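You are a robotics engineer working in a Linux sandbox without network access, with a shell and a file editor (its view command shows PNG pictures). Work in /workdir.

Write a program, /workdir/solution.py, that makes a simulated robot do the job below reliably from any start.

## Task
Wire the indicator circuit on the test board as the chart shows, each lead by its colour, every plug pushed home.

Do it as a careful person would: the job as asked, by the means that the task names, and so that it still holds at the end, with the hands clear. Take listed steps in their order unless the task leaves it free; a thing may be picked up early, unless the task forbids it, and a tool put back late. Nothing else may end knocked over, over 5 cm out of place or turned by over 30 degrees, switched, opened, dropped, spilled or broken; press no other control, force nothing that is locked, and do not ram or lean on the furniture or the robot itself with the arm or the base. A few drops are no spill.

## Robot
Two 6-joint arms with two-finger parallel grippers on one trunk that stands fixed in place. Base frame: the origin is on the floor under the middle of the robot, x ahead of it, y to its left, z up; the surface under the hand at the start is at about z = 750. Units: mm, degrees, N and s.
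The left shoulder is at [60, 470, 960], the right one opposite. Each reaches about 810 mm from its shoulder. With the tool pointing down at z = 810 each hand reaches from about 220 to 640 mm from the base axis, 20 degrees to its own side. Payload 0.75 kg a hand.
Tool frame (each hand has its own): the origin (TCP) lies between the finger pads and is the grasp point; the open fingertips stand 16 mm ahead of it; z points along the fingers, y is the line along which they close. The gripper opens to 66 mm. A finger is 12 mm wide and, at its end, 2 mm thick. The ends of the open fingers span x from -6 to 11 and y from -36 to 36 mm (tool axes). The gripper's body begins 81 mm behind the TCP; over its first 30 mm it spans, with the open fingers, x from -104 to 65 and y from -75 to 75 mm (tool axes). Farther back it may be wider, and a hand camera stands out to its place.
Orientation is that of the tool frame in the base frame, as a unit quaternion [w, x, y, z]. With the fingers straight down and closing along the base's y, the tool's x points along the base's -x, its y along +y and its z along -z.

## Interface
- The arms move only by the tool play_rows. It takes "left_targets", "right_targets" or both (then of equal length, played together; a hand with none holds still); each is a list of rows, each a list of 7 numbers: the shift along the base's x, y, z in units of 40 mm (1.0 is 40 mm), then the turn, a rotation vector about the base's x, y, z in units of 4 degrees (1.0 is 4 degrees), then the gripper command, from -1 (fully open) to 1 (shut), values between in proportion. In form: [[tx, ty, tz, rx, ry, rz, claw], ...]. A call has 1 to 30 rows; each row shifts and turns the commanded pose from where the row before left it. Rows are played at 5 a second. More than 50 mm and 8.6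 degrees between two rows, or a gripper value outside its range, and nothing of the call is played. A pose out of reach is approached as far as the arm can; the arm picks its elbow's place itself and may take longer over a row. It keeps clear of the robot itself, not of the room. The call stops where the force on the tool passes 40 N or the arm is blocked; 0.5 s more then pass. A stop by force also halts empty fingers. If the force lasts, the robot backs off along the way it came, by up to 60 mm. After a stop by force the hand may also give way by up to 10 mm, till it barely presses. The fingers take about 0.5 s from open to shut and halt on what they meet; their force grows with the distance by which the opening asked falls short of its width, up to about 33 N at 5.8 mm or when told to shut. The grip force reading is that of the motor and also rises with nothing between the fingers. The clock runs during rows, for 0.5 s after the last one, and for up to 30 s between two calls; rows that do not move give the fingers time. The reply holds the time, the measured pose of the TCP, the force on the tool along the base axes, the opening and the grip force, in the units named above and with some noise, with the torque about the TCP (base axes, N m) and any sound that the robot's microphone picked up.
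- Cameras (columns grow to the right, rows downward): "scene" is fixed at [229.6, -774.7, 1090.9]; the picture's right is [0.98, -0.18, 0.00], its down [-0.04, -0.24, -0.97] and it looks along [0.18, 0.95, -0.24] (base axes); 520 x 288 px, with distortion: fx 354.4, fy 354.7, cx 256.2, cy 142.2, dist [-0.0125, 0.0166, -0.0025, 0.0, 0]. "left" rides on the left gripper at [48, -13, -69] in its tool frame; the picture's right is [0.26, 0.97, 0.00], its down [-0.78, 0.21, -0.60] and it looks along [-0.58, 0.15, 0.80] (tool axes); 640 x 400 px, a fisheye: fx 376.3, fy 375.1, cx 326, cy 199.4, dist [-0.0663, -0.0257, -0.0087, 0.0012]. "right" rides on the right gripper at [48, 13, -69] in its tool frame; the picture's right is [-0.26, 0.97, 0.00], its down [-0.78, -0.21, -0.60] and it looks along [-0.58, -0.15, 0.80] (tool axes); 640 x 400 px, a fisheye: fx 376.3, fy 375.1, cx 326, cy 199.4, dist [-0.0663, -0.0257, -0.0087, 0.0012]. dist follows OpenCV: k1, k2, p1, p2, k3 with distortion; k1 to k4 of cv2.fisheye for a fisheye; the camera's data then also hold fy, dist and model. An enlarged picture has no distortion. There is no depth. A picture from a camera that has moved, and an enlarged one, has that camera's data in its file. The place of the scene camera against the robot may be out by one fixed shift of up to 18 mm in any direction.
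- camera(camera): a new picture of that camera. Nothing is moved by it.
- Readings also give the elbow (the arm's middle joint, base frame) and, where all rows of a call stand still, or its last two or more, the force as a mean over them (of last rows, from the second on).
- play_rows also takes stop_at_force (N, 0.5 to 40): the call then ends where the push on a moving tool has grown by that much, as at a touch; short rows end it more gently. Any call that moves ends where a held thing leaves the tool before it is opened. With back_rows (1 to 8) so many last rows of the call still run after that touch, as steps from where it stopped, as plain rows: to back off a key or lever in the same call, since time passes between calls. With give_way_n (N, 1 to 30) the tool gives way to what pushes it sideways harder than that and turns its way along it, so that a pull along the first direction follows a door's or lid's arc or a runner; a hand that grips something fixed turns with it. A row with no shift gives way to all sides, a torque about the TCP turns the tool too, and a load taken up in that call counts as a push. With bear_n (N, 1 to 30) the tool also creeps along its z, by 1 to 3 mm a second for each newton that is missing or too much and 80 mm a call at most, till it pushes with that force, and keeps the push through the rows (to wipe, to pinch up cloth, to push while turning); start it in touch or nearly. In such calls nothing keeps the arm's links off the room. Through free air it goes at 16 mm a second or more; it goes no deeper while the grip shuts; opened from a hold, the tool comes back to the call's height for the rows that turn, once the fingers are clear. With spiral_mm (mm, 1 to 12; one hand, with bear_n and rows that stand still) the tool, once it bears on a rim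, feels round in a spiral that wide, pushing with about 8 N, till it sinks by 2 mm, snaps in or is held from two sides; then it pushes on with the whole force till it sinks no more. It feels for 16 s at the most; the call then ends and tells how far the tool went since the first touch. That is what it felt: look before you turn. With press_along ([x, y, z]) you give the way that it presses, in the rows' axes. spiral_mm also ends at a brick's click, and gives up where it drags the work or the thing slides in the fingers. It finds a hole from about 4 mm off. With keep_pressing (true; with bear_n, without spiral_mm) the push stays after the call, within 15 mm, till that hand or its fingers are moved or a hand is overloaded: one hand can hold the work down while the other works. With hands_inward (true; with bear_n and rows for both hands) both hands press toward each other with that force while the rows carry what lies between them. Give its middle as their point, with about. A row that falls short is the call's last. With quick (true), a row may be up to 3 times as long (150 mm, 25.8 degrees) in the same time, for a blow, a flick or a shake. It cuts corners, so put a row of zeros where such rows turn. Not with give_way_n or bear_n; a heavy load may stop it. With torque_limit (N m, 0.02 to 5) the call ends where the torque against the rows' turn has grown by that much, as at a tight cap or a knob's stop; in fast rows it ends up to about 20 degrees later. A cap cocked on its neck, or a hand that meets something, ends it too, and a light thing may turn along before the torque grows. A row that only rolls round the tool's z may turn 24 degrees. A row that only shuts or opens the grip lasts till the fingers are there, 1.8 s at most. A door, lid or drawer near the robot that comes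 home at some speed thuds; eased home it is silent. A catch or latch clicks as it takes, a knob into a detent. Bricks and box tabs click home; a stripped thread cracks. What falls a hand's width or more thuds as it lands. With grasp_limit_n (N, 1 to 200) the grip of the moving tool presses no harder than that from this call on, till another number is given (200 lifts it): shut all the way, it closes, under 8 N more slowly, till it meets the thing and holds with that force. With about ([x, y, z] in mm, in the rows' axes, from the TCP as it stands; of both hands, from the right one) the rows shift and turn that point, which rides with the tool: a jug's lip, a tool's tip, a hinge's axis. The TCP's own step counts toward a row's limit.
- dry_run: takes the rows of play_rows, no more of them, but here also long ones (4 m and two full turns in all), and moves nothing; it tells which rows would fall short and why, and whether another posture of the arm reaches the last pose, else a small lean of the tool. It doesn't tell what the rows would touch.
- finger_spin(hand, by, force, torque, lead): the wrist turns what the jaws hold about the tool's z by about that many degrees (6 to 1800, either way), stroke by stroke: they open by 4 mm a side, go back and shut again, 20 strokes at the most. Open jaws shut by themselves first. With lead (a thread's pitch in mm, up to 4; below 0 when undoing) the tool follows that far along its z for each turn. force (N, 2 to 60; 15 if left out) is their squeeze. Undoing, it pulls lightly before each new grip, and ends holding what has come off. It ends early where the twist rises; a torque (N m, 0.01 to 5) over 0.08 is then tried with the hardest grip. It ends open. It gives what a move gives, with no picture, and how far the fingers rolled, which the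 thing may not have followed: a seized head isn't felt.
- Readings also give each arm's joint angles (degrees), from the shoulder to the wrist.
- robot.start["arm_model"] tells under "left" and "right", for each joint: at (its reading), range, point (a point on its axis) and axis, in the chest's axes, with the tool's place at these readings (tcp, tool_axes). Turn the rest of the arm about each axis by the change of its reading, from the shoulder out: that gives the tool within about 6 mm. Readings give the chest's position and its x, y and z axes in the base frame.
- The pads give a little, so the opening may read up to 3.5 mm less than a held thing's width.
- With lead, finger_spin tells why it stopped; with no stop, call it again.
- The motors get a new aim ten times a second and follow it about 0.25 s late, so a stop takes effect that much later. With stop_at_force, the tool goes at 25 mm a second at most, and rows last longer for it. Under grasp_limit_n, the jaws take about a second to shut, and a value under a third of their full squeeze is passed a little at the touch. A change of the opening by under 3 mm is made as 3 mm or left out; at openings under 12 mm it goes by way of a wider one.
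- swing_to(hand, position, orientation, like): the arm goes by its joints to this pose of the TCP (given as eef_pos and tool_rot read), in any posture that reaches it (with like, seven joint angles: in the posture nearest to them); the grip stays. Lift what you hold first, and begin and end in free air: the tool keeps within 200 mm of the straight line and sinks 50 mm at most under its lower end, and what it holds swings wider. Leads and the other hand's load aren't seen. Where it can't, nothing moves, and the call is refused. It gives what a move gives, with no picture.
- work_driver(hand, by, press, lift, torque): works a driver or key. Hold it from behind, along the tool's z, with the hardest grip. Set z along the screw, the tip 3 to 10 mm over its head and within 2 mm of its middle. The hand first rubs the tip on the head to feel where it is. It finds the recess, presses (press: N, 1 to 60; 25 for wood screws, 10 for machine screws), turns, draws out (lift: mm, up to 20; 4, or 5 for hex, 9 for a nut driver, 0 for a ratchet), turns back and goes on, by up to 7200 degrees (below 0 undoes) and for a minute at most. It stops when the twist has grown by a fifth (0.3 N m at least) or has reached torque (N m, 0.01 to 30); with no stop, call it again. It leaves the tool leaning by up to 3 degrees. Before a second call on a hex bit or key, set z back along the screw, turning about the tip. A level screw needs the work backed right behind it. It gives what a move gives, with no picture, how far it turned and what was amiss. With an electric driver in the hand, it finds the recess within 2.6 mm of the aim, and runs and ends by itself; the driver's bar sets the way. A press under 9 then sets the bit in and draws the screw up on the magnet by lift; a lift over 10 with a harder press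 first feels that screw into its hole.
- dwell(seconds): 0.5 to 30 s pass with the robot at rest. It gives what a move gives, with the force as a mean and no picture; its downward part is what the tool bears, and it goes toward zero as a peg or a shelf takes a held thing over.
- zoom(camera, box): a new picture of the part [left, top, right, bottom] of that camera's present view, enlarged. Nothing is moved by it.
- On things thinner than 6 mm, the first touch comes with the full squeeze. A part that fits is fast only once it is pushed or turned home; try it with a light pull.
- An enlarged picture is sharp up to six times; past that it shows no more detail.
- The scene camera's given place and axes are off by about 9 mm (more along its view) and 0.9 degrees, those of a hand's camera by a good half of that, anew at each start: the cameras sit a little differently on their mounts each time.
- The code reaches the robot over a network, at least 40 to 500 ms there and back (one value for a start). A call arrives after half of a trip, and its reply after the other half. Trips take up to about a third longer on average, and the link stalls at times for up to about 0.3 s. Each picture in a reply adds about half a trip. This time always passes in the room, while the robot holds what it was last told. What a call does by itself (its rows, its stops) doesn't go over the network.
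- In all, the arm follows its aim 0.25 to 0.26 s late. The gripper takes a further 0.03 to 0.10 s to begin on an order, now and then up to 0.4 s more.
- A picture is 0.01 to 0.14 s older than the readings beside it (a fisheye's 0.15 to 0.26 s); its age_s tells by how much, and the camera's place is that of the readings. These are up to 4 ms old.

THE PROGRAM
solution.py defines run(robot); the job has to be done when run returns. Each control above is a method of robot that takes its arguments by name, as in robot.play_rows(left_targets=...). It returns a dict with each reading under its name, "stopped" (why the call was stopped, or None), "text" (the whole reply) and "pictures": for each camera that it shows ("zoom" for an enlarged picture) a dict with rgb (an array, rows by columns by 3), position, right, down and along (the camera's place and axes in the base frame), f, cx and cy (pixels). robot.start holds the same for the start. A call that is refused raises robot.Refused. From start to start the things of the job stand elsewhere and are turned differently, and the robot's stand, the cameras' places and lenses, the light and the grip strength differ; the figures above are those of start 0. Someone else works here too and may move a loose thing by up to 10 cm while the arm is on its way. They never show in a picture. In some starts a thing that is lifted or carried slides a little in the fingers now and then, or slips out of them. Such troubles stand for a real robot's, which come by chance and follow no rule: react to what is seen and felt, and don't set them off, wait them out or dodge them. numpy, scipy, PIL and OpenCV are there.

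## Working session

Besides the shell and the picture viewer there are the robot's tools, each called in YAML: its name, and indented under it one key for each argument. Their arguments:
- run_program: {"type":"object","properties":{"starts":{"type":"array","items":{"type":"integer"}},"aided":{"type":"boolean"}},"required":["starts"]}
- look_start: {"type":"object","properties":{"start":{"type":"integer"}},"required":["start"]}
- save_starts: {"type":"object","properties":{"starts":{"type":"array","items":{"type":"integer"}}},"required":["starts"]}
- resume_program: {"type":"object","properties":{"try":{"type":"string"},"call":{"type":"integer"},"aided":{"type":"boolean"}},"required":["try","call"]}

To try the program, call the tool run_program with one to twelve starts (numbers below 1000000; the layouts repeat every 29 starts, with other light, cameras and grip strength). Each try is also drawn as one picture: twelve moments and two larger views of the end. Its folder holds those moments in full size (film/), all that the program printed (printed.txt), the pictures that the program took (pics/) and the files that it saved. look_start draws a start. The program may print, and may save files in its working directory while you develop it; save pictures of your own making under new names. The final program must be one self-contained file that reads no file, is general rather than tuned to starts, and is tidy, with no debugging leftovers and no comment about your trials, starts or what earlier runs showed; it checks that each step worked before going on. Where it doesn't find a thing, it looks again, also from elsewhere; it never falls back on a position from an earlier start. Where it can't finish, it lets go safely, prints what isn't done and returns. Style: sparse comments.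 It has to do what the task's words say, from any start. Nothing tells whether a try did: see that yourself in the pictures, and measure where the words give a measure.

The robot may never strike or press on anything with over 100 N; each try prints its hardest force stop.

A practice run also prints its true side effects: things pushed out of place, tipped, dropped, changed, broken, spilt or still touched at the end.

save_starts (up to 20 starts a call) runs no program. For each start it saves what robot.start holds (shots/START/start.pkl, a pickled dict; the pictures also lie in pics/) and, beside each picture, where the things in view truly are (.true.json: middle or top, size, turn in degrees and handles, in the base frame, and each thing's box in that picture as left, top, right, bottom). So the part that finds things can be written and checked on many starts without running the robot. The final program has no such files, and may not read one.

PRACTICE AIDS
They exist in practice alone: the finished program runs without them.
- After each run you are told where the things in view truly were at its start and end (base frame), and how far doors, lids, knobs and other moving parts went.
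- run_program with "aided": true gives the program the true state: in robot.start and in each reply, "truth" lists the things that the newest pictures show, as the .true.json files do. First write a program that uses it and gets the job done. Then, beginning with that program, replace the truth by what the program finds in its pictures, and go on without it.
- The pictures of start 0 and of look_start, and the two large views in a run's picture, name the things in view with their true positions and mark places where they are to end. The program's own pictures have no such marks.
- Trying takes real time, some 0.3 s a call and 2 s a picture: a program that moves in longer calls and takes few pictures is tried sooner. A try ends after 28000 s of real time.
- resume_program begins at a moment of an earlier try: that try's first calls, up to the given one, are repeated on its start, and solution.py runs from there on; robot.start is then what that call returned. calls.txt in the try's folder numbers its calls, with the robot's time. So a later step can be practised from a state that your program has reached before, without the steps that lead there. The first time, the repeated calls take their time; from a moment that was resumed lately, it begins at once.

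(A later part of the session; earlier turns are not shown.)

```bash
cd /workdir && sed -n 560,1080p solution.py
```

```text
        middle = spots.mean(0)
        axis = np.linalg.svd(spots - middle, full_matrices=False)[2][0]
        best = max((fit_lying(view, value, hidden, Plug(middle * share + way * axis, way * axis), up)
                    for share in {1.0, min(1.0, round(1.1 * nearer, 1))} for way in (1, -1)),
                   key=lambda plug: plug.quality).moved(pose)
        if best.quality > 0.55 and all(np.linalg.norm(best.centre - other.centre) > 10 for other in found):
            found.append(best)
    return sorted(found, key=lambda plug: -plug.quality)


class CloseUp:
    """A near view in which to refine a plug of one colour; to_camera is from the frame the plug is given in."""

    def __init__(self, view, to_camera, colour, guess, finger=None, bare=True):
        self.view, self.to_camera, self.bare = view, to_camera, bare
        held = finger is not None
        self.weights = 0.15 if held else 1.0, 1.0 if bare else 0.3, 2.0 if held else 1.0
        rgb = balanced(view)
        self.scale = fineness(view, guess.moved(to_camera))
        self.purity = blur(tint(rgb, colour) / (rgb.max(2) + 15), 0.5 * self.scale)
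        self.shade = np.log(rgb + 20)
        self.hidden = finger if held else other_leads(rgb, colour, 1.5 * self.scale).astype(np.float32)

    def refine(self, guess, up, spread, tries, restarts=((0, 0, 0, 0, 0),)):
        """Fits roughly from the best of some tries, then finely from each of some offsets."""
        basis, spread = guess.basis(up), np.array(spread, float)

        def outline(x):
            return Silhouette(guess.varied(basis, x).moved(self.to_camera))

        def sharpness(trace):
            return np.mean([trace.share(limit) for limit in (0.25, 0.4, 0.6, 1.0)])

        body = Trace(self.view, self.purity, lambda x: outline(x).body(*self.weights), 0.08, self.scale, self.hidden)
        pin = Trace(self.view, self.shade, lambda x: outline(x).pin(), 0.2, self.scale, self.hidden)
        rough = max(tries, key=lambda x: body.step(x, 2.5) - 0.02 * np.sum(np.square(x / spread)))
        rough, _ = fit([body], rough, spread, [4, 3, 2], np.zeros(5))
        fits = []
        for offset in restarts:
            x, _ = fit([body, pin] if self.bare else [body], rough + offset, spread, [3, 2, 1.5, 1.2], np.zeros(5))
            plug = guess.varied(basis, x)
            plug.quality = body.share(1.0)
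            fits.append((sharpness(body) + (0.5 * sharpness(pin) if self.bare else 0), plug))
        return max(fits, key=lambda pair: pair[0])[1]


def variations(along, aside, tipped=(0,)):
    return [np.array([a, b, 0, 0, c]) for a in along for b in aside for c in tipped]


def fit_held(view, mount, colour, guess, anchored=False, bare=True):
    """The plug between the fingers, in the tool frame; an anchored one may only have slid along its axis."""
    normal = unit(np.cross([0.0, 1.0, 0.0], guess.axis))
    finger = finger_mask(view, mount, GRIP_WIDTH, [1 if mount[1, 3] > 0 else -1], 0)
    near = CloseUp(view, inverse(mount), colour, guess, finger, bare)
    if anchored:
        return near.refine(guess, normal, [4, 0.5, 0.15, 1, 0.4], variations(np.arange(-8, 4.1, 0.75), (-0.6, 0, 0.6)))
    midway = Plug(guess.centre * [1, 0, 1], guess.axis * [1, 0, 1])
    # One view tells distance and lean worst, so the fit starts anew at several of each.
    sight = unit(midway.centre - mount[:3, 3]) @ midway.basis(normal)
    restarts = [np.r_[farther * sight, 0, tipped] for farther in (-5, -2.5, 0, 2.5, 5) for tipped in (-7, 0, 7)]
    tries = variations(np.arange(-15, 15.1, 0.75), (-0.6, 0, 0.6), range(-24, 25, 12))
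    return near.refine(midway, normal, [8, 0.35, 4, 1, 12], tries, restarts)


def fit_loose(view, colour, guess):
    """The plug that lies near a guess."""
    near = CloseUp(view, inverse(view.pose), colour, guess)
    tries = variations(np.arange(-7, 7.1), np.arange(-6, 6.1))
    for along, angle in ((0, 0), (0, 18), (0, -18), (-12, 0), (12, 0), (-12, 18), (-12, -18)):
        plug = near.refine(Plug(guess.at(along), rot_z(angle) @ guess.axis), UP, [8, 8, 4, 12, 8], tries)
        if plug.quality > 0.65:
            break
    return plug


def fit_standing(view, colour, socket):
    """The plug that stands in a socket."""
    guess, toward = Plug(socket + FACE * UP, -UP), unit((view.pose[:3, 3] - socket) * [1, 1, 0])
    near = CloseUp(view, inverse(view.pose), colour, guess, bare=False)
    return near.refine(guess, toward, [8, 2, 0.5, 3, 1], variations(np.arange(-13, 2.1), np.arange(-2, 2.1)))


# ---------------------------------------------------------------- arm kinematics

UPPER_ARM, FOREARM, HAND, BEND = 305.85, 300.0, 199.7, 11.23
LOWEST = np.array([-175.0, -104.0, 2.0, -175.0, -105.0, -175.0])
HIGHEST = np.array([175.0, 70.0, 178.0, 175.0, 126.0, 175.0])


def shoulder_of(side):
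    return np.array([60.0, -470.0 * side, 960.0])


def chain(side, q):
    """Elbow, wrist and tool frame at joint angles q; side is 1 for the right arm, -1 for the left."""
    base = rot_z(side * q[0])
    forearm = base @ rot_y(q[1] + q[2])
    R = forearm @ rot_z(side * q[3]) @ rot_y(q[4]) @ rot_z(side * q[5])
    elbow = shoulder_of(side) + UPPER_ARM * (base @ rot_y(q[1] + BEND))[:, 2]
    wrist = elbow + FOREARM * forearm[:, 2]
    return elbow, wrist, frame(R, wrist + HAND * R[:, 2])


def joints_for(side, T):
    """Joint angles that give tool frame T, elbow up and wrist bent forward; the arm is stretched if T is too far."""
    w = T[:3, 3] - HAND * T[:3, 2] - shoulder_of(side)
    span = np.clip(np.linalg.norm(w), 60.0, UPPER_ARM + FOREARM - 0.01)
    pitch = angle_between(UP, w)
    upper = np.degrees(np.arccos((UPPER_ARM ** 2 + span ** 2 - FOREARM ** 2) / (2 * UPPER_ARM * span)))
    lower = np.degrees(np.arccos((FOREARM ** 2 + span ** 2 - UPPER_ARM ** 2) / (2 * FOREARM * span)))
    M = (rot_z(heading(w)) @ rot_y(pitch + lower)).T @ T[:3, :3]
    return np.array([side * heading(w), pitch - upper - BEND, upper + lower + BEND, side * heading(M[:, 2]),
                     angle_between(UP, M[:, 2]), side * heading([-M[2, 0], M[2, 1]])])


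def leeway(q):
    """Degrees left before a joint limit, a stretched elbow or a straight wrist."""
    return min(np.min(q - LOWEST), np.min(HIGHEST - q), q[2] - 24, q[4] - 8)


def jacobian(side, q, point=None):
    """Rows: shift of a point of the hand (the TCP if none is given) and turn, per degree of each joint."""
    elbow, wrist, T = chain(side, q)
    base = rot_z(side * q[0])
    forearm = base @ rot_y(q[1] + q[2])
    axes = np.array([side * UP, base[:, 1], base[:, 1], side * forearm[:, 2],
                     (forearm @ rot_z(side * q[3]))[:, 1], side * T[:3, 2]])
    origins = np.array([shoulder_of(side), shoulder_of(side), elbow, wrist, wrist, wrist])
    point = T[:3, 3] if point is None else point
    return np.hstack([np.radians(np.cross(axes, point - origins)), axes]).T


# ---------------------------------------------------------------- room for the hand

# Boxes in the board's frame: base plate, modules, the parts behind them, chart, and the bike in three steps.
FIXTURES = np.array([[[-42, -227, -45], [110, 227, -28]], [[-29, -216, -45], [29, 216, 0]],
                     [[40, -227, -45], [112, 227, 60]], [[115, -245, -45], [330, 245, 330]],
                     [[-20, 295, 190], [330, 1200, 700]], [[0, 335, 60], [330, 1200, 190]],
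                     [[5, 400, -45], [330, 1200, 60]]], float)
# The robot's own stand, in the base frame.
STAND = np.array([[[-400, -800, 0], [184, 800, 842]]], float)
STANDING_PLUG = np.array([[-7, -7, 0], [7, 7, 48]], float)
# Where the plugged leads arch over the sockets.
ARCHES = np.array([[-30, -210, 0], [40, 210, 110]], float)
# The cameras that stand out from a hand, as x and z in the tool frame.
CAMERA_CORNERS = ((66, -72), (66, -88), (66, -105), (-64, -110), (-82, -103), (-101, -95), (-105, -104), (-109, -113),
                  (-113, -122), (-98, -138))
# A grid on the table in front of the board, for a map of the leads.
CELLS = np.array([[[x, y, TABLE + 2 - SOCKET_HEIGHT] for y in range(-290, 400, 4)] for x in range(-270, -50, 4)])


def spaced(a, b, count):
    return np.linspace(np.array(a, float), np.array(b, float), count)


def hand_points(width):
    """Points on the hand in the tool frame, and how many of the first ones belong to the fingers."""
    y = width / 2
    fingers = [spaced([x0, y + y0, 16], [x1, y + y1, -14], 6)
               for x0, x1 in ((-1.4, -12.1), (8.6, 14.4)) for y0, y1 in ((0, 0), (2, 16))]
    fingers += [spaced([x0, y + y0, -14], [x1, y + y1, -52], 5)
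                for x0, x1 in ((-12.1, -24), (14.4, 26)) for y0, y1 in ((0, 0), (16, 27))]
    body = [spaced([x, 0, -81], [x, 75, -81], 6) for x in (-32, 32)]
    body += [spaced([x, 0, z], [x, 24, z], 3) for x, z in CAMERA_CORNERS]
    body += [spaced([x, side, -120], [x, side, -230], 3) for x, side in ((-48, 20), (48, 20), (0, 52))]
    fingers, body = (np.concatenate(part + [p * [1, -1, 1] for p in part]) for part in (fingers, body))
    return np.concatenate([fingers, body]), len(fingers)


def box_distance(points, boxes):
    gaps = np.maximum(boxes[:, 0] - points[:, None], points[:, None] - boxes[:, 1])
    return (np.linalg.norm(np.maximum(gaps, 0), axis=2) + np.minimum(gaps.max(2), 0)).min(1)


# ---------------------------------------------------------------- the robot

# Per arm the readings are off by six joint offsets and a small shift and turn of the hand.
READING_DOUBT = [2, 2, 2, 3.5, 2.5, 3.5, 1.5, 1.5, 1.5, 0.7, 0.7, 0.7]
# Half the band within which friction holds each joint while its command moves.
SLACK = np.array([0.1, 0.55, 0.42, 0.1, 0.05, 0.15])
# N m for each degree by which a joint trails its command.
STIFFNESS = np.array([1.2, 3.6, 3.9, 0.5, 1.2, 0.4])
# Detours to try, up and toward the robot.
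BULGES = sorted((np.array([-back, 0.0, up]) for up in (0, 20, 45, 80, 130) for back in (0, 35, 70)),
                key=np.linalg.norm)


class Stopped(Exception):
    """A move ended early: the hand met something or lost its load."""


class Rig:
    """The robot, with a running estimate of the board's place and of both arms' reading errors."""

    def __init__(self, robot):
        self.robot, self.reply = robot, robot.start
        self.state = np.r_[480.0, 0.0, SOCKET_HEIGHT, np.zeros(25)]
        self.doubt = np.diag(np.square([200, 200, 0.5, 20] + 2 * READING_DOUBT))
        self.seated, self.crossings = {}, set()
        self.covered = dict.fromkeys(COLOURS, np.zeros(CELLS.shape[:2], bool))
        self.arms = [Arm(self, "right", slice(4, 16)), Arm(self, "left", slice(16, 28))]

    def board(self, state=None):
        state = self.state if state is None else state
        return frame(rot_z(state[3]), state[:3])

    def socket(self, index):
        return apply(self.board(), SOCKETS[index])

    def on_table(self, x, y, height=0.0):
        """The place over the table at x and y of the board's frame."""
        return apply(self.board(), [x, y, TABLE + height - SOCKET_HEIGHT])

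    def from_board(self, points):
        return apply(inverse(self.board()), points)

    def learn(self, arm, q, sighting, gate=40.0):
        """Kalman step on a sighting of the board at joint readings q; False if it is too far from belief."""
        def misfit(state):
            T = inverse(arm.placed(q, state) @ arm.mount) @ self.board(state)
            return np.r_[apply(sighting.frame, sighting.pivot) - apply(T, sighting.pivot),
                         turn_of(sighting.frame[:3, :3] @ T[:3, :3].T)]

        noise = 4 * np.linalg.inv(sighting.information) + np.diag(np.repeat([0.7, 0.6], 3) ** 2)
        state = self.state
        for _ in range(3):
            miss = misfit(state)
            H = np.zeros((6, len(state)))
            for i in np.r_[0:4, arm.errors]:
                H[:, i] = (miss - misfit(state + 0.01 * np.eye(len(state))[i])) / 0.01
            surprise = miss + H @ (state - self.state)
            weight = np.linalg.inv(H @ self.doubt @ H.T + noise)
            gain = self.doubt @ H.T @ weight
            state = self.state + gain @ surprise
        if surprise @ weight @ surprise > gate:
            return False
        self.state, self.doubt = state, self.doubt - gain @ H @ self.doubt
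        self.doubt[arm.errors, arm.errors] += np.diag(np.square(READING_DOUBT)) * 2e-4
        arm.trim = np.eye(4)
        return True

    def clearance(self, poses, width, load=None, boxes=()):
        """For each pose, the room between hand and load and the fixtures; the fingers alone may near the table."""
        points, fingers = hand_points(width)
        if load is not None:
            points = np.concatenate([load.at(np.linspace(TAIL, TIP, 6)), points])
            fingers += 6
        placed = np.concatenate([apply(T, points) for T in poses])
        boxes = np.array([*FIXTURES, *boxes, *(SOCKETS[i] + STANDING_PLUG for i in self.seated)])
        room = np.minimum(box_distance(self.from_board(placed), boxes), box_distance(placed, STAND))
        room = room.reshape(len(poses), -1)
        body = np.minimum(room, placed[:, 2].reshape(room.shape) - TABLE)[:, fingers:]
        return np.minimum(room.min(1), body.min(1) - 5)


class Arm:
    def __init__(self, rig, name, errors):
        self.rig, self.name, self.errors = rig, name, errors
        self.side = 1 if name == "right" else -1
        self.command = self.read()
        self.lens = View(rig.reply["pictures"][name])
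        self.mount = inverse(self.read()) @ self.lens.pose
        self.grip = -1.0
        self.drift, self.push = np.zeros(6), STILL
        self.trim = np.eye(4)
        self.load = None
        self.waist, self.anchored = None, False

    def reading(self, name):
        return self.rig.reply[f"{self.name}_{name}"]

    def read(self):
        w, *xyz = self.reading("tool_rot")
        return frame(Rotation.from_quat([*xyz, w]).as_matrix(), self.reading("eef_pos"))

    def joints(self):
        return joints_for(self.side, self.read())

    def width(self):
        return max(float(self.reading("gripper_width")), 0.0)

    def hand_error(self, state):
        e = state[self.errors]
        return frame(turn(e[9:]), e[6:9])

    def placed(self, q, state=None):
        """Where the tool truly is when the joints read q."""
        state = self.rig.state if state is None else state
        return chain(self.side, q + state[self.errors][:6])[2] @ self.hand_error(state)

    def pose(self):
        return self.placed(self.joints()) @ self.trim

    def aim(self, T):
        """The joint readings at which the tool truly is at T."""
        state = self.rig.state
        return joints_for(self.side, T @ inverse(self.hand_error(state) @ self.trim)) - state[self.errors][:6]

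    def margin(self, T):
        return leeway(self.aim(T))

    # ---- pictures

    def picture(self, box=None):
        robot = self.rig.robot
        if box is None:
            return View(robot.camera(camera=self.name)["pictures"][self.name])
        return View(robot.zoom(camera=self.name, box=[int(v) for v in box])["pictures"]["zoom"])

    def locate(self, view):
        view.pose = self.pose() @ self.mount
        view.hidden = finger_mask(view, self.mount, self.width())
        return view

    def look(self, box=None):
        return self.locate(self.picture(box))

    # ---- moves

    def play(self, commands, still=1, **options):
        rows = []
        for T in commands:
            shift, spin = T[:3, 3] - self.command[:3, 3], turn_of(T[:3, :3] @ self.command[:3, :3].T)
            count = int(max(np.linalg.norm(shift) / 40, np.linalg.norm(spin) / 8)) + 1
            rows += [np.r_[shift / 40 / count, spin / 4 / count, self.grip].tolist()] * count
            self.command = T
        rows += [[0.0] * 6 + [self.grip]] * still
        for first in range(0, len(rows), 30):
            self.rig.reply = self.rig.robot.play_rows(**{self.name + "_targets": rows[first:first + 30]}, **options)
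            if self.rig.reply["stopped"]:
                self.halt()

    def halt(self):
        self.command, self.drift, self.push = self.read(), np.zeros(6), STILL
        self.waist, self.anchored = None, False
        raise Stopped(self.rig.reply["stopped"])

    def anchor(self):
        """Rows are relative to the commanded pose, which a stop blurs; a swing on the spot sets it exactly."""
        robot = self.rig.robot
        with suppress(robot.Refused):
            T = self.read()
            self.rig.reply = robot.swing_to(hand=self.name, position=self.reading("eef_pos"),
                                            orientation=self.reading("tool_rot"), like=self.reading("joint angles"))
            if self.rig.reply["stopped"]:
                self.halt()
            self.command, self.drift, self.anchored = T, np.zeros(6), True

    def sag(self):
        """How far the joints trail their commands, apart from friction; none if the command is out of reach."""
        off = inverse(shifted(self.read(), 12 * UP)) @ self.command
        if np.linalg.norm(off[:3, 3]) > 35 or np.linalg.norm(turn_of(off[:3, :3])) > 9:
            return np.zeros(6)
        return wrap(joints_for(self.side, self.command) - self.joints()) - SLACK * self.drift

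    def leading(self, q, trend):
        """The command for joint angles q that leads each joint through its friction the way it is going."""
        self.drift = np.clip(self.drift + trend, -1, 1)
        return chain(self.side, q + SLACK * self.drift)[2]

    def follow(self, path, sags):
        """Plays a path of joint readings."""
        self.push, self.waist = STILL, None
        steps = np.diff(np.vstack([self.joints(), path]), axis=0)
        self.play([self.leading(q, step / 0.15) for q, step in zip(np.add(path, sags), steps)])

    def slide(self, goal, sag=None):
        """Straight to a pose."""
        start = self.pose()
        shift, spin = goal[:3, 3] - start[:3, 3], turn_of(goal[:3, :3] @ start[:3, :3].T)
        count = int(max(np.linalg.norm(shift) / 10, np.linalg.norm(spin) / 4)) + 1
        self.follow([self.aim(frame(turn(spin * t) @ start[:3, :3], start[:3, 3] + shift * t))
                     for t in np.linspace(0, 1, count + 1)[1:]], self.sag() if sag is None else sag)

    def bear(self, point, sag, shift=STILL, force=STILL, spin=STILL):
        """Shifts a point of the hand a little, sparing the sticky waist and elbow; then turns and pushes there."""
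        error = self.rig.state[self.errors][:6]
        last = self.joints() + error
        J = jacobian(self.side, last, apply(chain(self.side, last)[2], point))
        nimble = np.linalg.pinv(np.vstack([J[:3], 0.3 * J[3:]]) * [0, 1, 0, 1, 1, 1])[:, :3]
        T = chain(self.side, last + nimble @ shift)[2]
        count = int(max(np.linalg.norm(force - self.push) / 4, np.linalg.norm(spin))) + 1
        waist = self.joints()[0] if self.waist is None else self.waist
        sag = np.r_[waist - self.joints()[0], sag[1:]]
        self.waist, self.drift[[0, 2]] = None if spin.any() else waist, 0.0
        commands = []
        for t in np.linspace(0, 1, count + 1):
            q, push = joints_for(self.side, nudged(T, np.r_[STILL, t * spin], point)), (1 - t) * self.push + t * force
            strain = np.degrees(0.001) * (push @ J[:3]) / STIFFNESS
            commands.append(self.leading(q - error + sag + strain, (q - last + nimble @ unit(push)) / 0.06))
            last = q
        self.push = force
        self.play(commands)

    def at(self, point):
        return apply(self.pose(), point)

    def settle(self, point, target):
        """Brings a point of the hand to a place in the air a few mm away."""
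        for downward in (1, 1, 0.3, 0, 0):
            miss = target - self.at(point)
            miss[2] *= downward if miss[2] < 0 else 1
            if np.linalg.norm(miss[:2]) < 1.0 and abs(miss[2]) < 1.5:
                break
            self.bear(point, self.sag(), miss)

    def route(self, goal):
        """Joint readings along the shortest way to a pose that keeps clear of the fixtures and the table."""
        start = self.pose()
        a, b = self.aim(start), self.aim(goal)
        count = int(max(np.abs(a - b).max() / 3.5, np.linalg.norm(goal[:3, 3] - start[:3, 3]) / 15)) + 4
        t = np.linspace(0, 1, count + 1)[1:]
        t = 0.5 * t + 0.25 * (1 - np.cos(np.pi * t))
        swept = [self.placed(a + s * (b - a)) @ self.trim for s in t]
        line = start[:3, 3] + np.outer(t, goal[:3, 3] - start[:3, 3])
        bump = np.clip(np.minimum(t, 1 - t) / 0.3, 0, 1)
        first, last = self.room([start, goal]) - 2
        wanted = np.minimum(np.minimum(first + 2 * count * t, last + 2 * count * (1 - t)), 22)
        lowest = min(start[2, 3], goal[2, 3]) - 3
        best = None
        for bulge in BULGES:
            for straight in (1.0, 0.5, 0.0):
                poses = [shifted(T, straight * (p - T[:3, 3]) + k * bulge) for T, p, k in zip(swept, line, bump)]
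                path = np.array([self.aim(T) for T in poses])
                smooth = np.abs(np.diff(np.vstack([a, path]), axis=0)).max() < 14
                fault = (max(np.max(wanted - self.room(poses)), 0) + max(lowest - min(T[2, 3] for T in poses), 0)
                         + 5 * max(min(leeway(a), 0) - 3 - min(map(leeway, path)), 0) + 100 * (not smooth))
                if fault == 0:
                    return path
                if best is None or fault < best[0]:
                    best = fault, path
        return best[1]

    def room(self, poses):
        return self.rig.clearance(poses, self.width(), self.load, [ARCHES] if self.rig.seated else [])

    def travel(self, goal):
        if not self.anchored:
            self.anchor()
        self.trim = np.eye(4)
        path, sag = self.route(goal), self.sag()
        self.follow(path, np.linspace(sag, np.clip(sag, -2.5, 2.5), len(path)))

    def open_to(self, width):
        grip = float(np.clip(1 - width / 33.0, -1, 1))
        if grip != self.grip:
            self.grip, self.load = grip, None
            self.play([], 3)

    def shut(self, force=200):
        self.grip = 1.0
        self.play([], 4, grasp_limit_n=force)

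    def rest(self):
        return frame(attitude(0, 0), [260, -330 * self.side, 1050])

    def park(self):
        self.travel(self.rest())

    def parked(self):
        return np.linalg.norm(self.pose()[:3, 3] - self.rest()[:3, 3]) < 50


# ---------------------------------------------------------------- looking round

# Chart: the terminals' dots in the board's frame.
DOTS = SOCKETS * [1, 100 / 112, 1] + [182.5, 0, 156]
# A direction in the camera's frame that the fingers leave free.
CLEAR_GAZE = unit([0.0, -0.3, 1.0])
WIDE, NARROW = 66.0, 23.0
# A plug whose barrel is this near to its socket is home; short of the last tight stretch it stands 4 mm proud.
HOME = 1.6


class Unfinished(Exception):
    """A step failed in a way that calls for another look or another way."""


def search_board(views, guess, reach, yaws, heights, taken=(), count=4):
    fits = [Sighting(views, T, [10, 3], [8, 5, 3, 2, 1.5], taken)
            for T in board_candidates(views[0], guess, reach, yaws, heights, count)]
    return max(fits, key=lambda sighting: sighting.merit, default=None)


def sight_board(arm, views, spread=(4, 1.5)):
    """Fits the board near where it is believed to be and learns from it; None if it doesn't show well."""
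    rig = arm.rig
    sighting = Sighting(views, rig.board(), spread, [7, 5, 3, 2, 1.5, 1.2], list(rig.seated))
    if sighting.matched < 0.7 * sighting.expected:
        other = search_board(views, rig.board(), (22, 22), (-4, 0, 4), (-12, -6, 0, 6, 12), list(rig.seated), 2)
        if other is not None and other.merit > sighting.merit:
            sighting = other
    if not (sighting.sound and rig.learn(arm, arm.joints(), sighting)):
        return None
    for view in views:
        arm.locate(view)
    return sighting


def gazing(arm, target, distance, R, gaze=CLEAR_GAZE):
    """The tool frame of orientation R from which the camera has a target along a gaze of its own."""
    return frame(R, target - R @ apply(arm.mount, gaze * distance))


def feasible(arm, poses, width=WIDE, margin=3.0, room=16.0):
    return min(map(arm.margin, poses)) > margin and arm.rig.clearance(poses, width).min() > room


def view_board(arm, guess, turned=0.0):
    """Takes the hand to where its camera has the row of modules in view."""
    for aside in np.arange(70, 260, 30):
        target = apply(guess, [0, -aside * arm.side, 0])
        T = gazing(arm, target, 330, attitude(heading(guess[:3, 0]) + turned * arm.side, 4))
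        if arm.margin(T) > 3:
            break
    arm.travel(T)
    return arm.look()


def find_mount(arm):
```

```bash
cd /workdir && sed -n 1080,1560p solution.py
```

```text
def find_mount(arm):
    """Finds the camera's true place on the hand from the fingers, which show best against the table."""
    views = []
    for x, y, azimuth in ((-180, 85, 0), (-160, 140, 40), (-170, 120, -30)):
        arm.travel(frame(attitude(azimuth * arm.side, 0), arm.rig.on_table(x, -y * arm.side, 100)))
        for width in (40, WIDE):
            arm.open_to(width)
            views.append((arm.picture(), arm.width()))
        mount, shares = fit_mount(views, arm.mount)
        if shares.reshape(-1, 4).max(0).min() > 0.75:
            break
    arm.mount = mount


def find_board(rig):
    """Finds the board roughly in the first pictures, then well with each hand's camera."""
    for arm in rig.arms:
        first = arm.locate(View(rig.robot.start["pictures"][arm.name]))
        rough = search_board([first], rig.board(), (130, 190), range(-15, 16, 3), (-20, -8, 4, 16, 28))
        if rough is not None and rough.sound:
            T = first.pose @ rough.frame
            rig.state[[0, 1, 3]] = T[0, 3], T[1, 3], heading(T[:3, 0])
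            break
    for arm in rig.arms:
        arm.park()
    for arm, reach in zip(rig.arms, ((90, 150), (44, 50))):
        find_mount(arm)
        for shift, turned in ((0, 0), (-40, 15), (40, -10), (0, 30)):
            view = view_board(arm, shifted(rig.board(), [shift, 0, 0]), turned)
            sighting = search_board([view], rig.board(), reach, range(-12, 13, 3), (-20, -8, 4, 16, 28), count=5)
            if sighting is not None and sighting.sound and rig.learn(arm, arm.joints(), sighting):
                break
        else:
            raise Unfinished("the test board was not found")
        arm.park()


def read_chart(rig):
    """The pair of sockets for each colour, from the coloured dots at the chart's terminals."""
    votes = np.zeros((len(DOTS), len(COLOURS)))
    patch = np.array([[0.3 * z, y, z] for y in np.arange(-12, 12.1) for z in np.arange(-14, 12.1)])
    for turned, lean in ((8, 46), (20, 54), (0, 40)):
        for arm in rig.arms:
            for aside in np.arange(80, 260, 30):
                target = apply(rig.board(), [0, -aside * arm.side, 0])
                T = frame(attitude(turned * arm.side, lean), target + [-75, 0, 125])
                if feasible(arm, [T]):
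                    break
            arm.travel(T)
            view = arm.look()
            sight_board(arm, [view])
            rgb, px = balanced(view), view.pixels(apply(rig.board(), DOTS[:, None] + patch))
            for k, colour in enumerate(COLOURS):
                votes[:, k] += np.sum(sample(colour_mask(rgb, colour), px) * view.shows(px), 1)
            arm.park()
        ranked = np.sort(votes, 1)
        pairs = {colour: np.flatnonzero(votes.argmax(1) == k).tolist() for k, colour in enumerate(COLOURS)}
        if all(len(pair) == 2 for pair in pairs.values()) and np.all(ranked[:, -1] > 2 * ranked[:, -2] + 25):
            return pairs
    raise Unfinished("the chart could not be read")


def overlook(arm, target, azimuths, distance=290.0):
    """A reachable pose from which the camera looks straight down on a place; None if there is none."""
    for azimuth in azimuths:
        T = gazing(arm, target, distance, attitude(azimuth, 22, 180))
        if feasible(arm, [T], margin=9.0):
            return T
    return None


def use(rig, arm):
    """Clears the other arm out of this one's way."""
    for other in rig.arms:
        if other is not arm and not other.parked():
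            other.park()


def loose_plugs(rig, view, colour):
    def likely(point):
        x, y, _ = rig.from_board(point)
        return point[2] < TABLE + 110 and not (x > 112 and abs(y) < 250)

    def seated(plug):
        sight = unit(plug.centre - view.pose[:3, 3])
        return any(np.linalg.norm(np.cross(rig.socket(i) + FACE * UP - plug.centre, sight)) < 15
                   for i, other in rig.seated.items() if other == colour)

    return [plug for plug in find_plugs(view, colour, likely) if TABLE - 25 < plug.centre[2] < TABLE + 110
            and not seated(plug) and (plug.quality > 0.75 or rig.from_board(plug.centre)[0] < 35)]


def lead_masks(rig, view):
    """Where each colour shows against the table in front of the board; this also renews the map of the leads."""
    T = inverse(rig.board()) @ view.pose
    rays = view.rays(np.stack(np.meshgrid(*map(np.arange, view.size)), -1)[::4, ::4]) @ T[:3, :3].T
    x = T[0, 3] + rays[..., 0] * (TABLE - SOCKET_HEIGHT - T[2, 3]) / np.minimum(rays[..., 2], -0.05)
    table = cv2.resize(np.uint8((x > -300) & (x < -40)), view.size.tolist()) * (view.hidden < 0.5)
    rgb, px = balanced(view), view.pixels(apply(rig.board(), CELLS))
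    masks = {colour: colour_mask(rgb, colour) * table for colour in COLOURS}
    for colour, mask in masks.items():
        here = sample(cv2.morphologyEx(mask, cv2.MORPH_OPEN, disc(3)), px) > 0
        rig.covered[colour] = np.where(view.shows(px, 20), here, rig.covered[colour])
    return masks


def crossings(masks):
    """Pairs (lower, upper) of leads that cross: the upper one cuts the lower one in pieces."""
    for lower, mask in masks.items():
        _, labels, stats, _ = cv2.connectedComponentsWithStats(mask)
        for upper in set(COLOURS) - {lower}:
            near = cv2.dilate(cv2.morphologyEx(masks[upper], cv2.MORPH_OPEN, disc(3)), disc(7))
            if sum(k > 0 and stats[k, cv2.CC_STAT_AREA] > 40 for k in np.unique(labels * near)) > 1:
                yield lower, upper


def merged(plugs):
    """The surest of each cluster of finds."""
    kept = []
    for plug in sorted(plugs, key=lambda plug: -plug.quality):
        if all(np.linalg.norm((plug.centre - other.centre)[:2]) > 30 for other in kept):
            kept.append(plug)
    return kept


def survey(rig, wanted, hints=()):
    """Looks down on the hinted places, then along the table, till it has so many loose plugs of each colour."""
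    def row(x, first, azimuths):
        return [(rig.on_table(x, y), azimuths) for y in np.arange(first, 401, 100)]

    found = {colour: [] for colour in wanted}
    hinted = [(np.array([min(x, rig.state[0] - 120), y, TABLE]), (90, 60, 120, 30, 0)) for x, y, _ in hints]
    for stops in (hinted + row(-150, -300, (90, 60, 120)), row(-70, -250, (60, 30, 0)),
                  row(-230, -250, (120, 90, 150))):
        for target, azimuths in stops:
            for arm in sorted(rig.arms, key=lambda arm: (arm.parked(), arm.side * target[1])):
                T = overlook(arm, target, np.multiply(azimuths, arm.side))
                if T is not None and arm.side * target[1] < 200:
                    break
            else:
                continue
            use(rig, arm)
            arm.open_to(WIDE)
            arm.travel(T)
            view = arm.look()
            sight_board(arm, [view])
            rig.crossings.update(crossings(lead_masks(rig, view)))
            found = {colour: merged(plugs + loose_plugs(rig, view, colour)) for colour, plugs in found.items()}
            if all(sum(plug.quality > 0.8 for plug in found[colour]) >= count for colour, count in wanted.items()):
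                break
        if all(len(found[colour]) >= count for colour, count in wanted.items()):
            break
    return {colour: found[colour][:count] for colour, count in wanted.items()}


def take_bearings(arm, box):
    """Reckons the hand from a look at the board; gives an enlarged view and whether the board showed."""
    rig = arm.rig
    views = [arm.look(), arm.look(box)]
    sighting = sight_board(arm, views)
    if sighting is not None:
        arm.trim = inverse(arm.placed(arm.joints())) @ rig.board() @ inverse(arm.mount @ sighting.frame)
    return arm.locate(views[1]), sighting is not None


def box_round(arm, point, size):
    """The part of the hand camera's view that is so many mm wide round a place."""
    x = apply(inverse(arm.pose() @ arm.mount), point)
    half = float(np.clip(0.5 * size * arm.lens.focal[0] / np.linalg.norm(x), 60, 150))
    middle = np.clip(arm.lens.project(x), half, arm.lens.size - half)
    return [*(middle - half), *(middle + half)]


def standing_gap(view, colour, socket):
    """How far the plug in a socket is from home; None if no plug of that colour shows there."""
    plug = fit_standing(view, colour, socket)
    return plug.at(FACE)[2] - socket[2] if plug.quality > 0.5 else None


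def inspect_socket(rig, index, colour):
    """The gap of the plug in a socket, from as many sides as it takes to see it home; None if it is empty."""
    target, gaps = rig.socket(index) + 12 * UP, []
    for turned, lean in ((10, 40), (-15, 46), (35, 34)):
        for arm in sorted(rig.arms, key=lambda arm: arm.side * target[1]):
            T = gazing(arm, target, 190, attitude(rig.state[3] + turned * arm.side, lean))
            if feasible(arm, [T]):
                use(rig, arm)
                arm.open_to(WIDE)
                arm.travel(T)
                view, sighted = take_bearings(arm, box_round(arm, target, 110))
                gap = standing_gap(view, colour, rig.socket(index))
                if gap is not None and sighted and gap < HOME:
                    return gap
                gaps += [] if gap is None else [gap]
                break
    return float(np.median(gaps)) if gaps else None


# ---------------------------------------------------------------- taking a plug

# The middle of the pads in the tool frame, and where they go along a barrel.
PAD, HOLD = np.array([2.3, 0.0, 10.9]), -2.0
FINGERTIPS = np.array([3.6, 0.0, 16.0])
CLOSE_UP = [200, 0, 460, 260]

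# The fingers lean toward the pin and may stand askew of the plug; only the first two leans do for plugging in.
Grasp = namedtuple("Grasp", "cost lean skew")
GRASPS = sorted(Grasp(cost + (skew / 13) ** 2, lean, skew) for skew in (0, 10, -10, 20, -20)
                for lean, cost in ((38, 0), (34, 1), (20, 3), (10, 3.5), (0, 4), (-10, 4.5), (-20, 5)))
BEST = GRASPS[0]
# A plug that is turned against the table lags the fingers by some degrees.
OVERSHOT = BEST._replace(lean=44)


def pitch_of(plug):
    """The slope of a plug that rests on something, pin up positive; 0 for one that lies flat."""
    pitch = 90 - angle_between(plug.axis, UP)
    return pitch if abs(pitch) > 9 else 0.0


def grasp_frame(plug, grasp):
    R = attitude(heading(plug.axis) + grasp.skew, grasp.lean + pitch_of(plug), 180)
    return frame(R, plug.at(HOLD) - R @ PAD)


def opening(grasp):
    return NARROW + 0.35 * abs(grasp.skew)


def gripped(grasp):
    """Where a grasp puts the plug in the tool frame."""
    axis = rot_y(-grasp.lean)[:, 0]
    return Plug(PAD - HOLD * axis, axis)


def hovering(T):
    return shifted(T, 25 * UP - 45 * T[:3, 2])


def can_grasp(arm, plug, grasp, margin=2.0):
    T = grasp_frame(plug, grasp)
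    return (feasible(arm, [shifted(T, 3 * UP), shifted(T, 15 * UP), shifted(T, 35 * UP)], opening(grasp), margin, 1.0)
            and feasible(arm, [hovering(T)], opening(grasp), 1.0, 8.0))


def best_grasp(arm, plug, margin=4.0, steep=False):
    grasps = sorted(GRASPS, key=lambda grasp: steep and grasp.lean > 30)
    return next((grasp for grasp in grasps if can_grasp(arm, plug, grasp, margin)), None)


def alike(plug, other, distance, angle):
    return np.linalg.norm((plug.centre - other.centre)[:2]) < distance and angle_between(plug.axis, other.axis) < angle


def find_again(arm, colour, plug):
    """The plug that lies about where one was seen before; an enlarged picture has less glare."""
    for box in (None, box_round(arm, plug.centre, 110)):
        found = loose_plugs(arm.rig, arm.look(box), colour)
        for seen in sorted(found, key=lambda seen: np.linalg.norm(seen.centre - plug.centre)):
            if alike(seen, plug, 45, 45):
                return seen
    raise Unfinished(f"a {colour} plug is no longer where it was")


def look_closely(arm, colour, plug):
    view = arm.look(CLOSE_UP)
    for first in (True, False):
        seen = fit_loose(view, colour, plug)
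        if seen.quality > 0.65:
            return seen
        if first:
            plug = find_again(arm, colour, plug)
    return plug


def touch_down(arm, point, target, floor):
    """Lowers a point of the hand over a target till the hand rests on something or the point is down at a floor."""
    heights = [arm.at(point)[2]]
    while len(heights) < 14 and heights[-1] > floor and not (len(heights) > 3 and heights[-4] - heights[-1] < 1.3):
        aside = np.clip((target - arm.at(point)) * [1, 1, 0], -1.5, 1.5)
        arm.bear(point, arm.sag(), aside - 2 * UP)
        heights.append(arm.at(point)[2])


def holding(arm):
    return arm.grip > 0.9 and 9.0 < arm.width() < 12.8


def refit(arm, colour, view, bare=True):
    """The held plug in a new picture; its known seat is given up only for a clearly better fit."""
    kept, free = (fit_held(view, arm.mount, colour, arm.load, anchored, bare) for anchored in (True, False))
    return kept if kept.quality > free.quality - (0.15 if bare else 0.25) else free


def see_load(arm, colour, view=None, known=False):
    """Measures how the plug sits in the fingers."""
    for _ in range(2):
        view = view or arm.look(CLOSE_UP)
        load = refit(arm, colour, view) if known else fit_held(view, arm.mount, colour, arm.load)
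        if holding(arm) and load.quality > 0.45:
            arm.load = load
            return
        view, arm.load = None, load if load.quality > 0.3 else arm.load
    raise Unfinished(f"a {colour} plug is not properly in the fingers")


def seat(load):
    """Where the pads are along a held barrel, how deep it lies between them, and the fingers' lean toward the pin."""
    off = load.centre - PAD
    return np.array([-off @ load.axis, off @ np.cross([0, 1, 0], load.axis), 90 - angle_between(load.axis, UP)])


def well_held(load):
    _, depth, lean = seat(load)
    return depth > -4.5 and 29 < lean < 48


def lift(arm, colour, sag):
    arm.slide(shifted(arm.pose(), 35 * UP), sag)
    see_load(arm, colour)


def pinch(arm, colour, plug, grasp):
    """From just over a lying plug: down to the table, shut, up a little, and a look at the grip."""
    sag = arm.sag()
    touch_down(arm, PAD, plug.at(HOLD), plug.centre[2] - 4)
    arm.shut()
    arm.load = gripped(grasp)
    lift(arm, colour, sag)


def take(arm, colour, plug, steep):
    """Grips a loose plug by its barrel and lifts it a little; steep fingers need less room."""
    use(arm.rig, arm)
    grasp = best_grasp(arm, plug, steep=steep)
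    arm.open_to(WIDE)
    arm.travel(hovering(grasp_frame(plug, grasp)))
    plug = find_again(arm, colour, plug)
    height = 28
    for _ in range(7):
        if not can_grasp(arm, plug, grasp, 0.0):
            grasp, height = best_grasp(arm, plug, 2.0, steep), 28
            if grasp is None:
                raise Unfinished(f"a {colour} plug has turned out of reach")
        arm.open_to(opening(grasp) + height - 15)
        arm.slide(shifted(grasp_frame(plug, grasp), height * UP))
        before, plug = plug, look_closely(arm, colour, plug)
        if height == 15 and alike(plug, before, 5, 9):
            arm.settle(PAD, plug.at(HOLD) + 7 * UP)
            plug = look_closely(arm, colour, plug)
            if np.linalg.norm((plug.at(HOLD) - arm.at(PAD))[:2]) < 3.5:
                return pinch(arm, colour, plug, grasp)
        height = 15
    raise Unfinished(f"a {colour} plug does not lie still")


def by_the_plate(rig, plug):
    x, y, _ = rig.from_board(plug.centre)
    return -70 < x < -39 and abs(y) < 250 and plug.centre[2] < TABLE + 22


def rake(rig, plug):
    """Sweeps a plug away from the base plate: the shut fingers slide off the plate's edge and down behind it."""
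    y = rig.from_board(plug.centre)[1]
    stroke = [rig.on_table(x, y, height)
              for x, height in ((-52, 55), (-38, 23), (-41, 10), (-46, -1), (-76, -2), (-76, 55))]
    ways = []
    for arm in rig.arms:
        for azimuth, lean in ((90, 0), (-90, 0), (90, 20), (-90, 20), (90, -20), (-90, -20)):
            R = rig.board()[:3, :3] @ rot_y(-20) @ attitude(azimuth, lean, 180)
            poses = [frame(R, point - R @ FINGERTIPS) for point in stroke]
            if feasible(arm, poses[:2] + poses[4:], 0.0, 3.0, 1.0):
                ways.append((min(30, *map(arm.margin, poses)) - abs(lean), arm, poses))
    if not ways:
        raise Unfinished("a plug by the base plate can't be reached")
    _, arm, poses = max(ways, key=lambda way: way[0])
    use(rig, arm)
    arm.shut()
    arm.travel(poses[0])
    take_bearings(arm, CLOSE_UP)
    arm.slide(poses[1])
    arm.settle(FINGERTIPS, stroke[1])
    sag = arm.sag()
    for T in poses[2:]:
        arm.slide(T, sag)


def set_down(arm, place, grasp):
    """Brings the held plug to rest on the table; gives the arm's sag."""
    R = grasp_frame(place, grasp)[:3, :3]
    T = frame(R, place.centre - R @ arm.load.centre)
    T = shifted(T, max(place.centre[2] - RADIUS - apply(T, arm.load.at(np.array([TAIL, TIP])))[:, 2].min(), 0) * UP)
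    arm.travel(shifted(T, 30 * UP))
    arm.slide(shifted(T, 9 * UP))
    sag = arm.sag()
    touch_down(arm, arm.load.centre, arm.at(arm.load.centre), place.centre[2] - 8)
    return sag


def lay_down(arm, place, grasp):
    sag = set_down(arm, place, grasp)
    arm.open_to(NARROW)
    arm.slide(shifted(arm.pose(), 50 * UP), sag)


def regrip(arm, colour, place, grasp, release):
    """Sets the held plug down and leans the fingers round it, in a grip so light that the table keeps it level.
    A moment's release lets it drop quite flat, but its lead may pull it away then."""
    sag = set_down(arm, place, grasp)
    pivot, last = arm.at(PAD) - UP, BEST.lean if release or seat(arm.load)[2] > 44 else OVERSHOT.lean
    arm.shut(2.5)
    for lean in np.linspace(grasp.lean, last, int(abs(last - grasp.lean) / 20) + 2)[1:]:
        R = attitude(heading(place.axis), lean, 180)
        arm.slide(frame(R, pivot - R @ PAD), sag)
    if release:
        arm.open_to(16)
    touch_down(arm, PAD, arm.at(PAD), place.centre[2] - 4)
    arm.shut()
    arm.load = gripped(BEST)
    lift(arm, colour, sag)


# ---------------------------------------------------------------- plugging in

# Where to feel for a socket, along and across the camera's line of sight; along it the pin's place is less sure.
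DABS = 1.6 * np.array([[0, 0, 0], [0, 0, 0], [1, 0, 0], [-1, 0, 0], [0, 1, 0], [0, -1, 0], [2, 0, 0], [-2, 0, 0]])
# Tilts, ahead and aside, to try on a pin that binds.
ROCKING = np.array([[0, 0], [2, 0], [-2, 0], [0, 2], [0, -2], [4, 1], [-4, -1], [2, -2], [-2, 2], [6, 0], [-6, 0]])


def plugging_frame(load, socket, azimuth, height):
    """The tool frame that has the held plug upright, its tip at a height over a socket."""
    R = attitude(azimuth, angle_between(load.axis, UP))
    R = aligning(R @ load.axis, -UP) @ R
    return frame(R, socket + height * UP - R @ load.at(TIP))


def backed(T, distance, height=0.0):
    return shifted(T, height * UP - distance * unit(T[:3, 2] * [1, 1, 0]))


def facing(arm, load, index, margin=5.5, liked=8):
    """The handiest azimuth from which to plug a held plug in, with its cost; None if this arm can't."""
    rig, ways = arm.rig, []
    for angle in range(-30, 56, 5):
        azimuth = angle * arm.side + rig.state[3]
        home = plugging_frame(load, rig.socket(index), azimuth, FACE - TIP)
        poses = [home, shifted(home, 35 * UP), backed(home, 70, 28)]
        ways.append((0.06 * abs(angle - liked) + 0.4 * max(12 - min(map(arm.margin, poses)), 0), azimuth, poses))
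    return next(((azimuth, cost) for cost, azimuth, poses in sorted(ways, key=lambda way: way[0])
                 if feasible(arm, poses, NARROW, margin, 1.0)), None)


def check_load(arm, colour, known=True):
    """Looks at the board and the held plug together and gives the plug's place."""
    see_load(arm, colour, take_bearings(arm, CLOSE_UP)[0], known)
    along, _, lean = seat(arm.load)
    if not (-10 < along < 3.5 and 24 < lean < 56):
        raise Unfinished(f"a {colour} plug has slid in the fingers")
    return arm.load.moved(arm.pose())


def gap_of(arm):
    """How high the held plug's barrel is over the sockets, by the readings."""
    return arm.rig.from_board(arm.at(arm.load.at(FACE)))[2]


def still_upright(arm, colour, index):
    """Looks at the plug as it bears on the board: it may have slid in the fingers, but not tipped or strayed."""
    load = refit(arm, colour, take_bearings(arm, CLOSE_UP)[0], bare=False)
    if not holding(arm):
        raise Unfinished(f"a {colour} plug has slipped from the fingers")
    if load.quality < 0.4:
        return False
    arm.load, plug = load, load.moved(arm.pose())
    return np.linalg.norm((plug.at(TIP) - arm.rig.socket(index))[:2]) < 7 and angle_between(plug.axis, -UP) < 14


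def line_up(arm, colour, index, azimuth):
    """Brings the pin's tip a little over a socket, the plug upright."""
    for height in (12, 9, 9):
```

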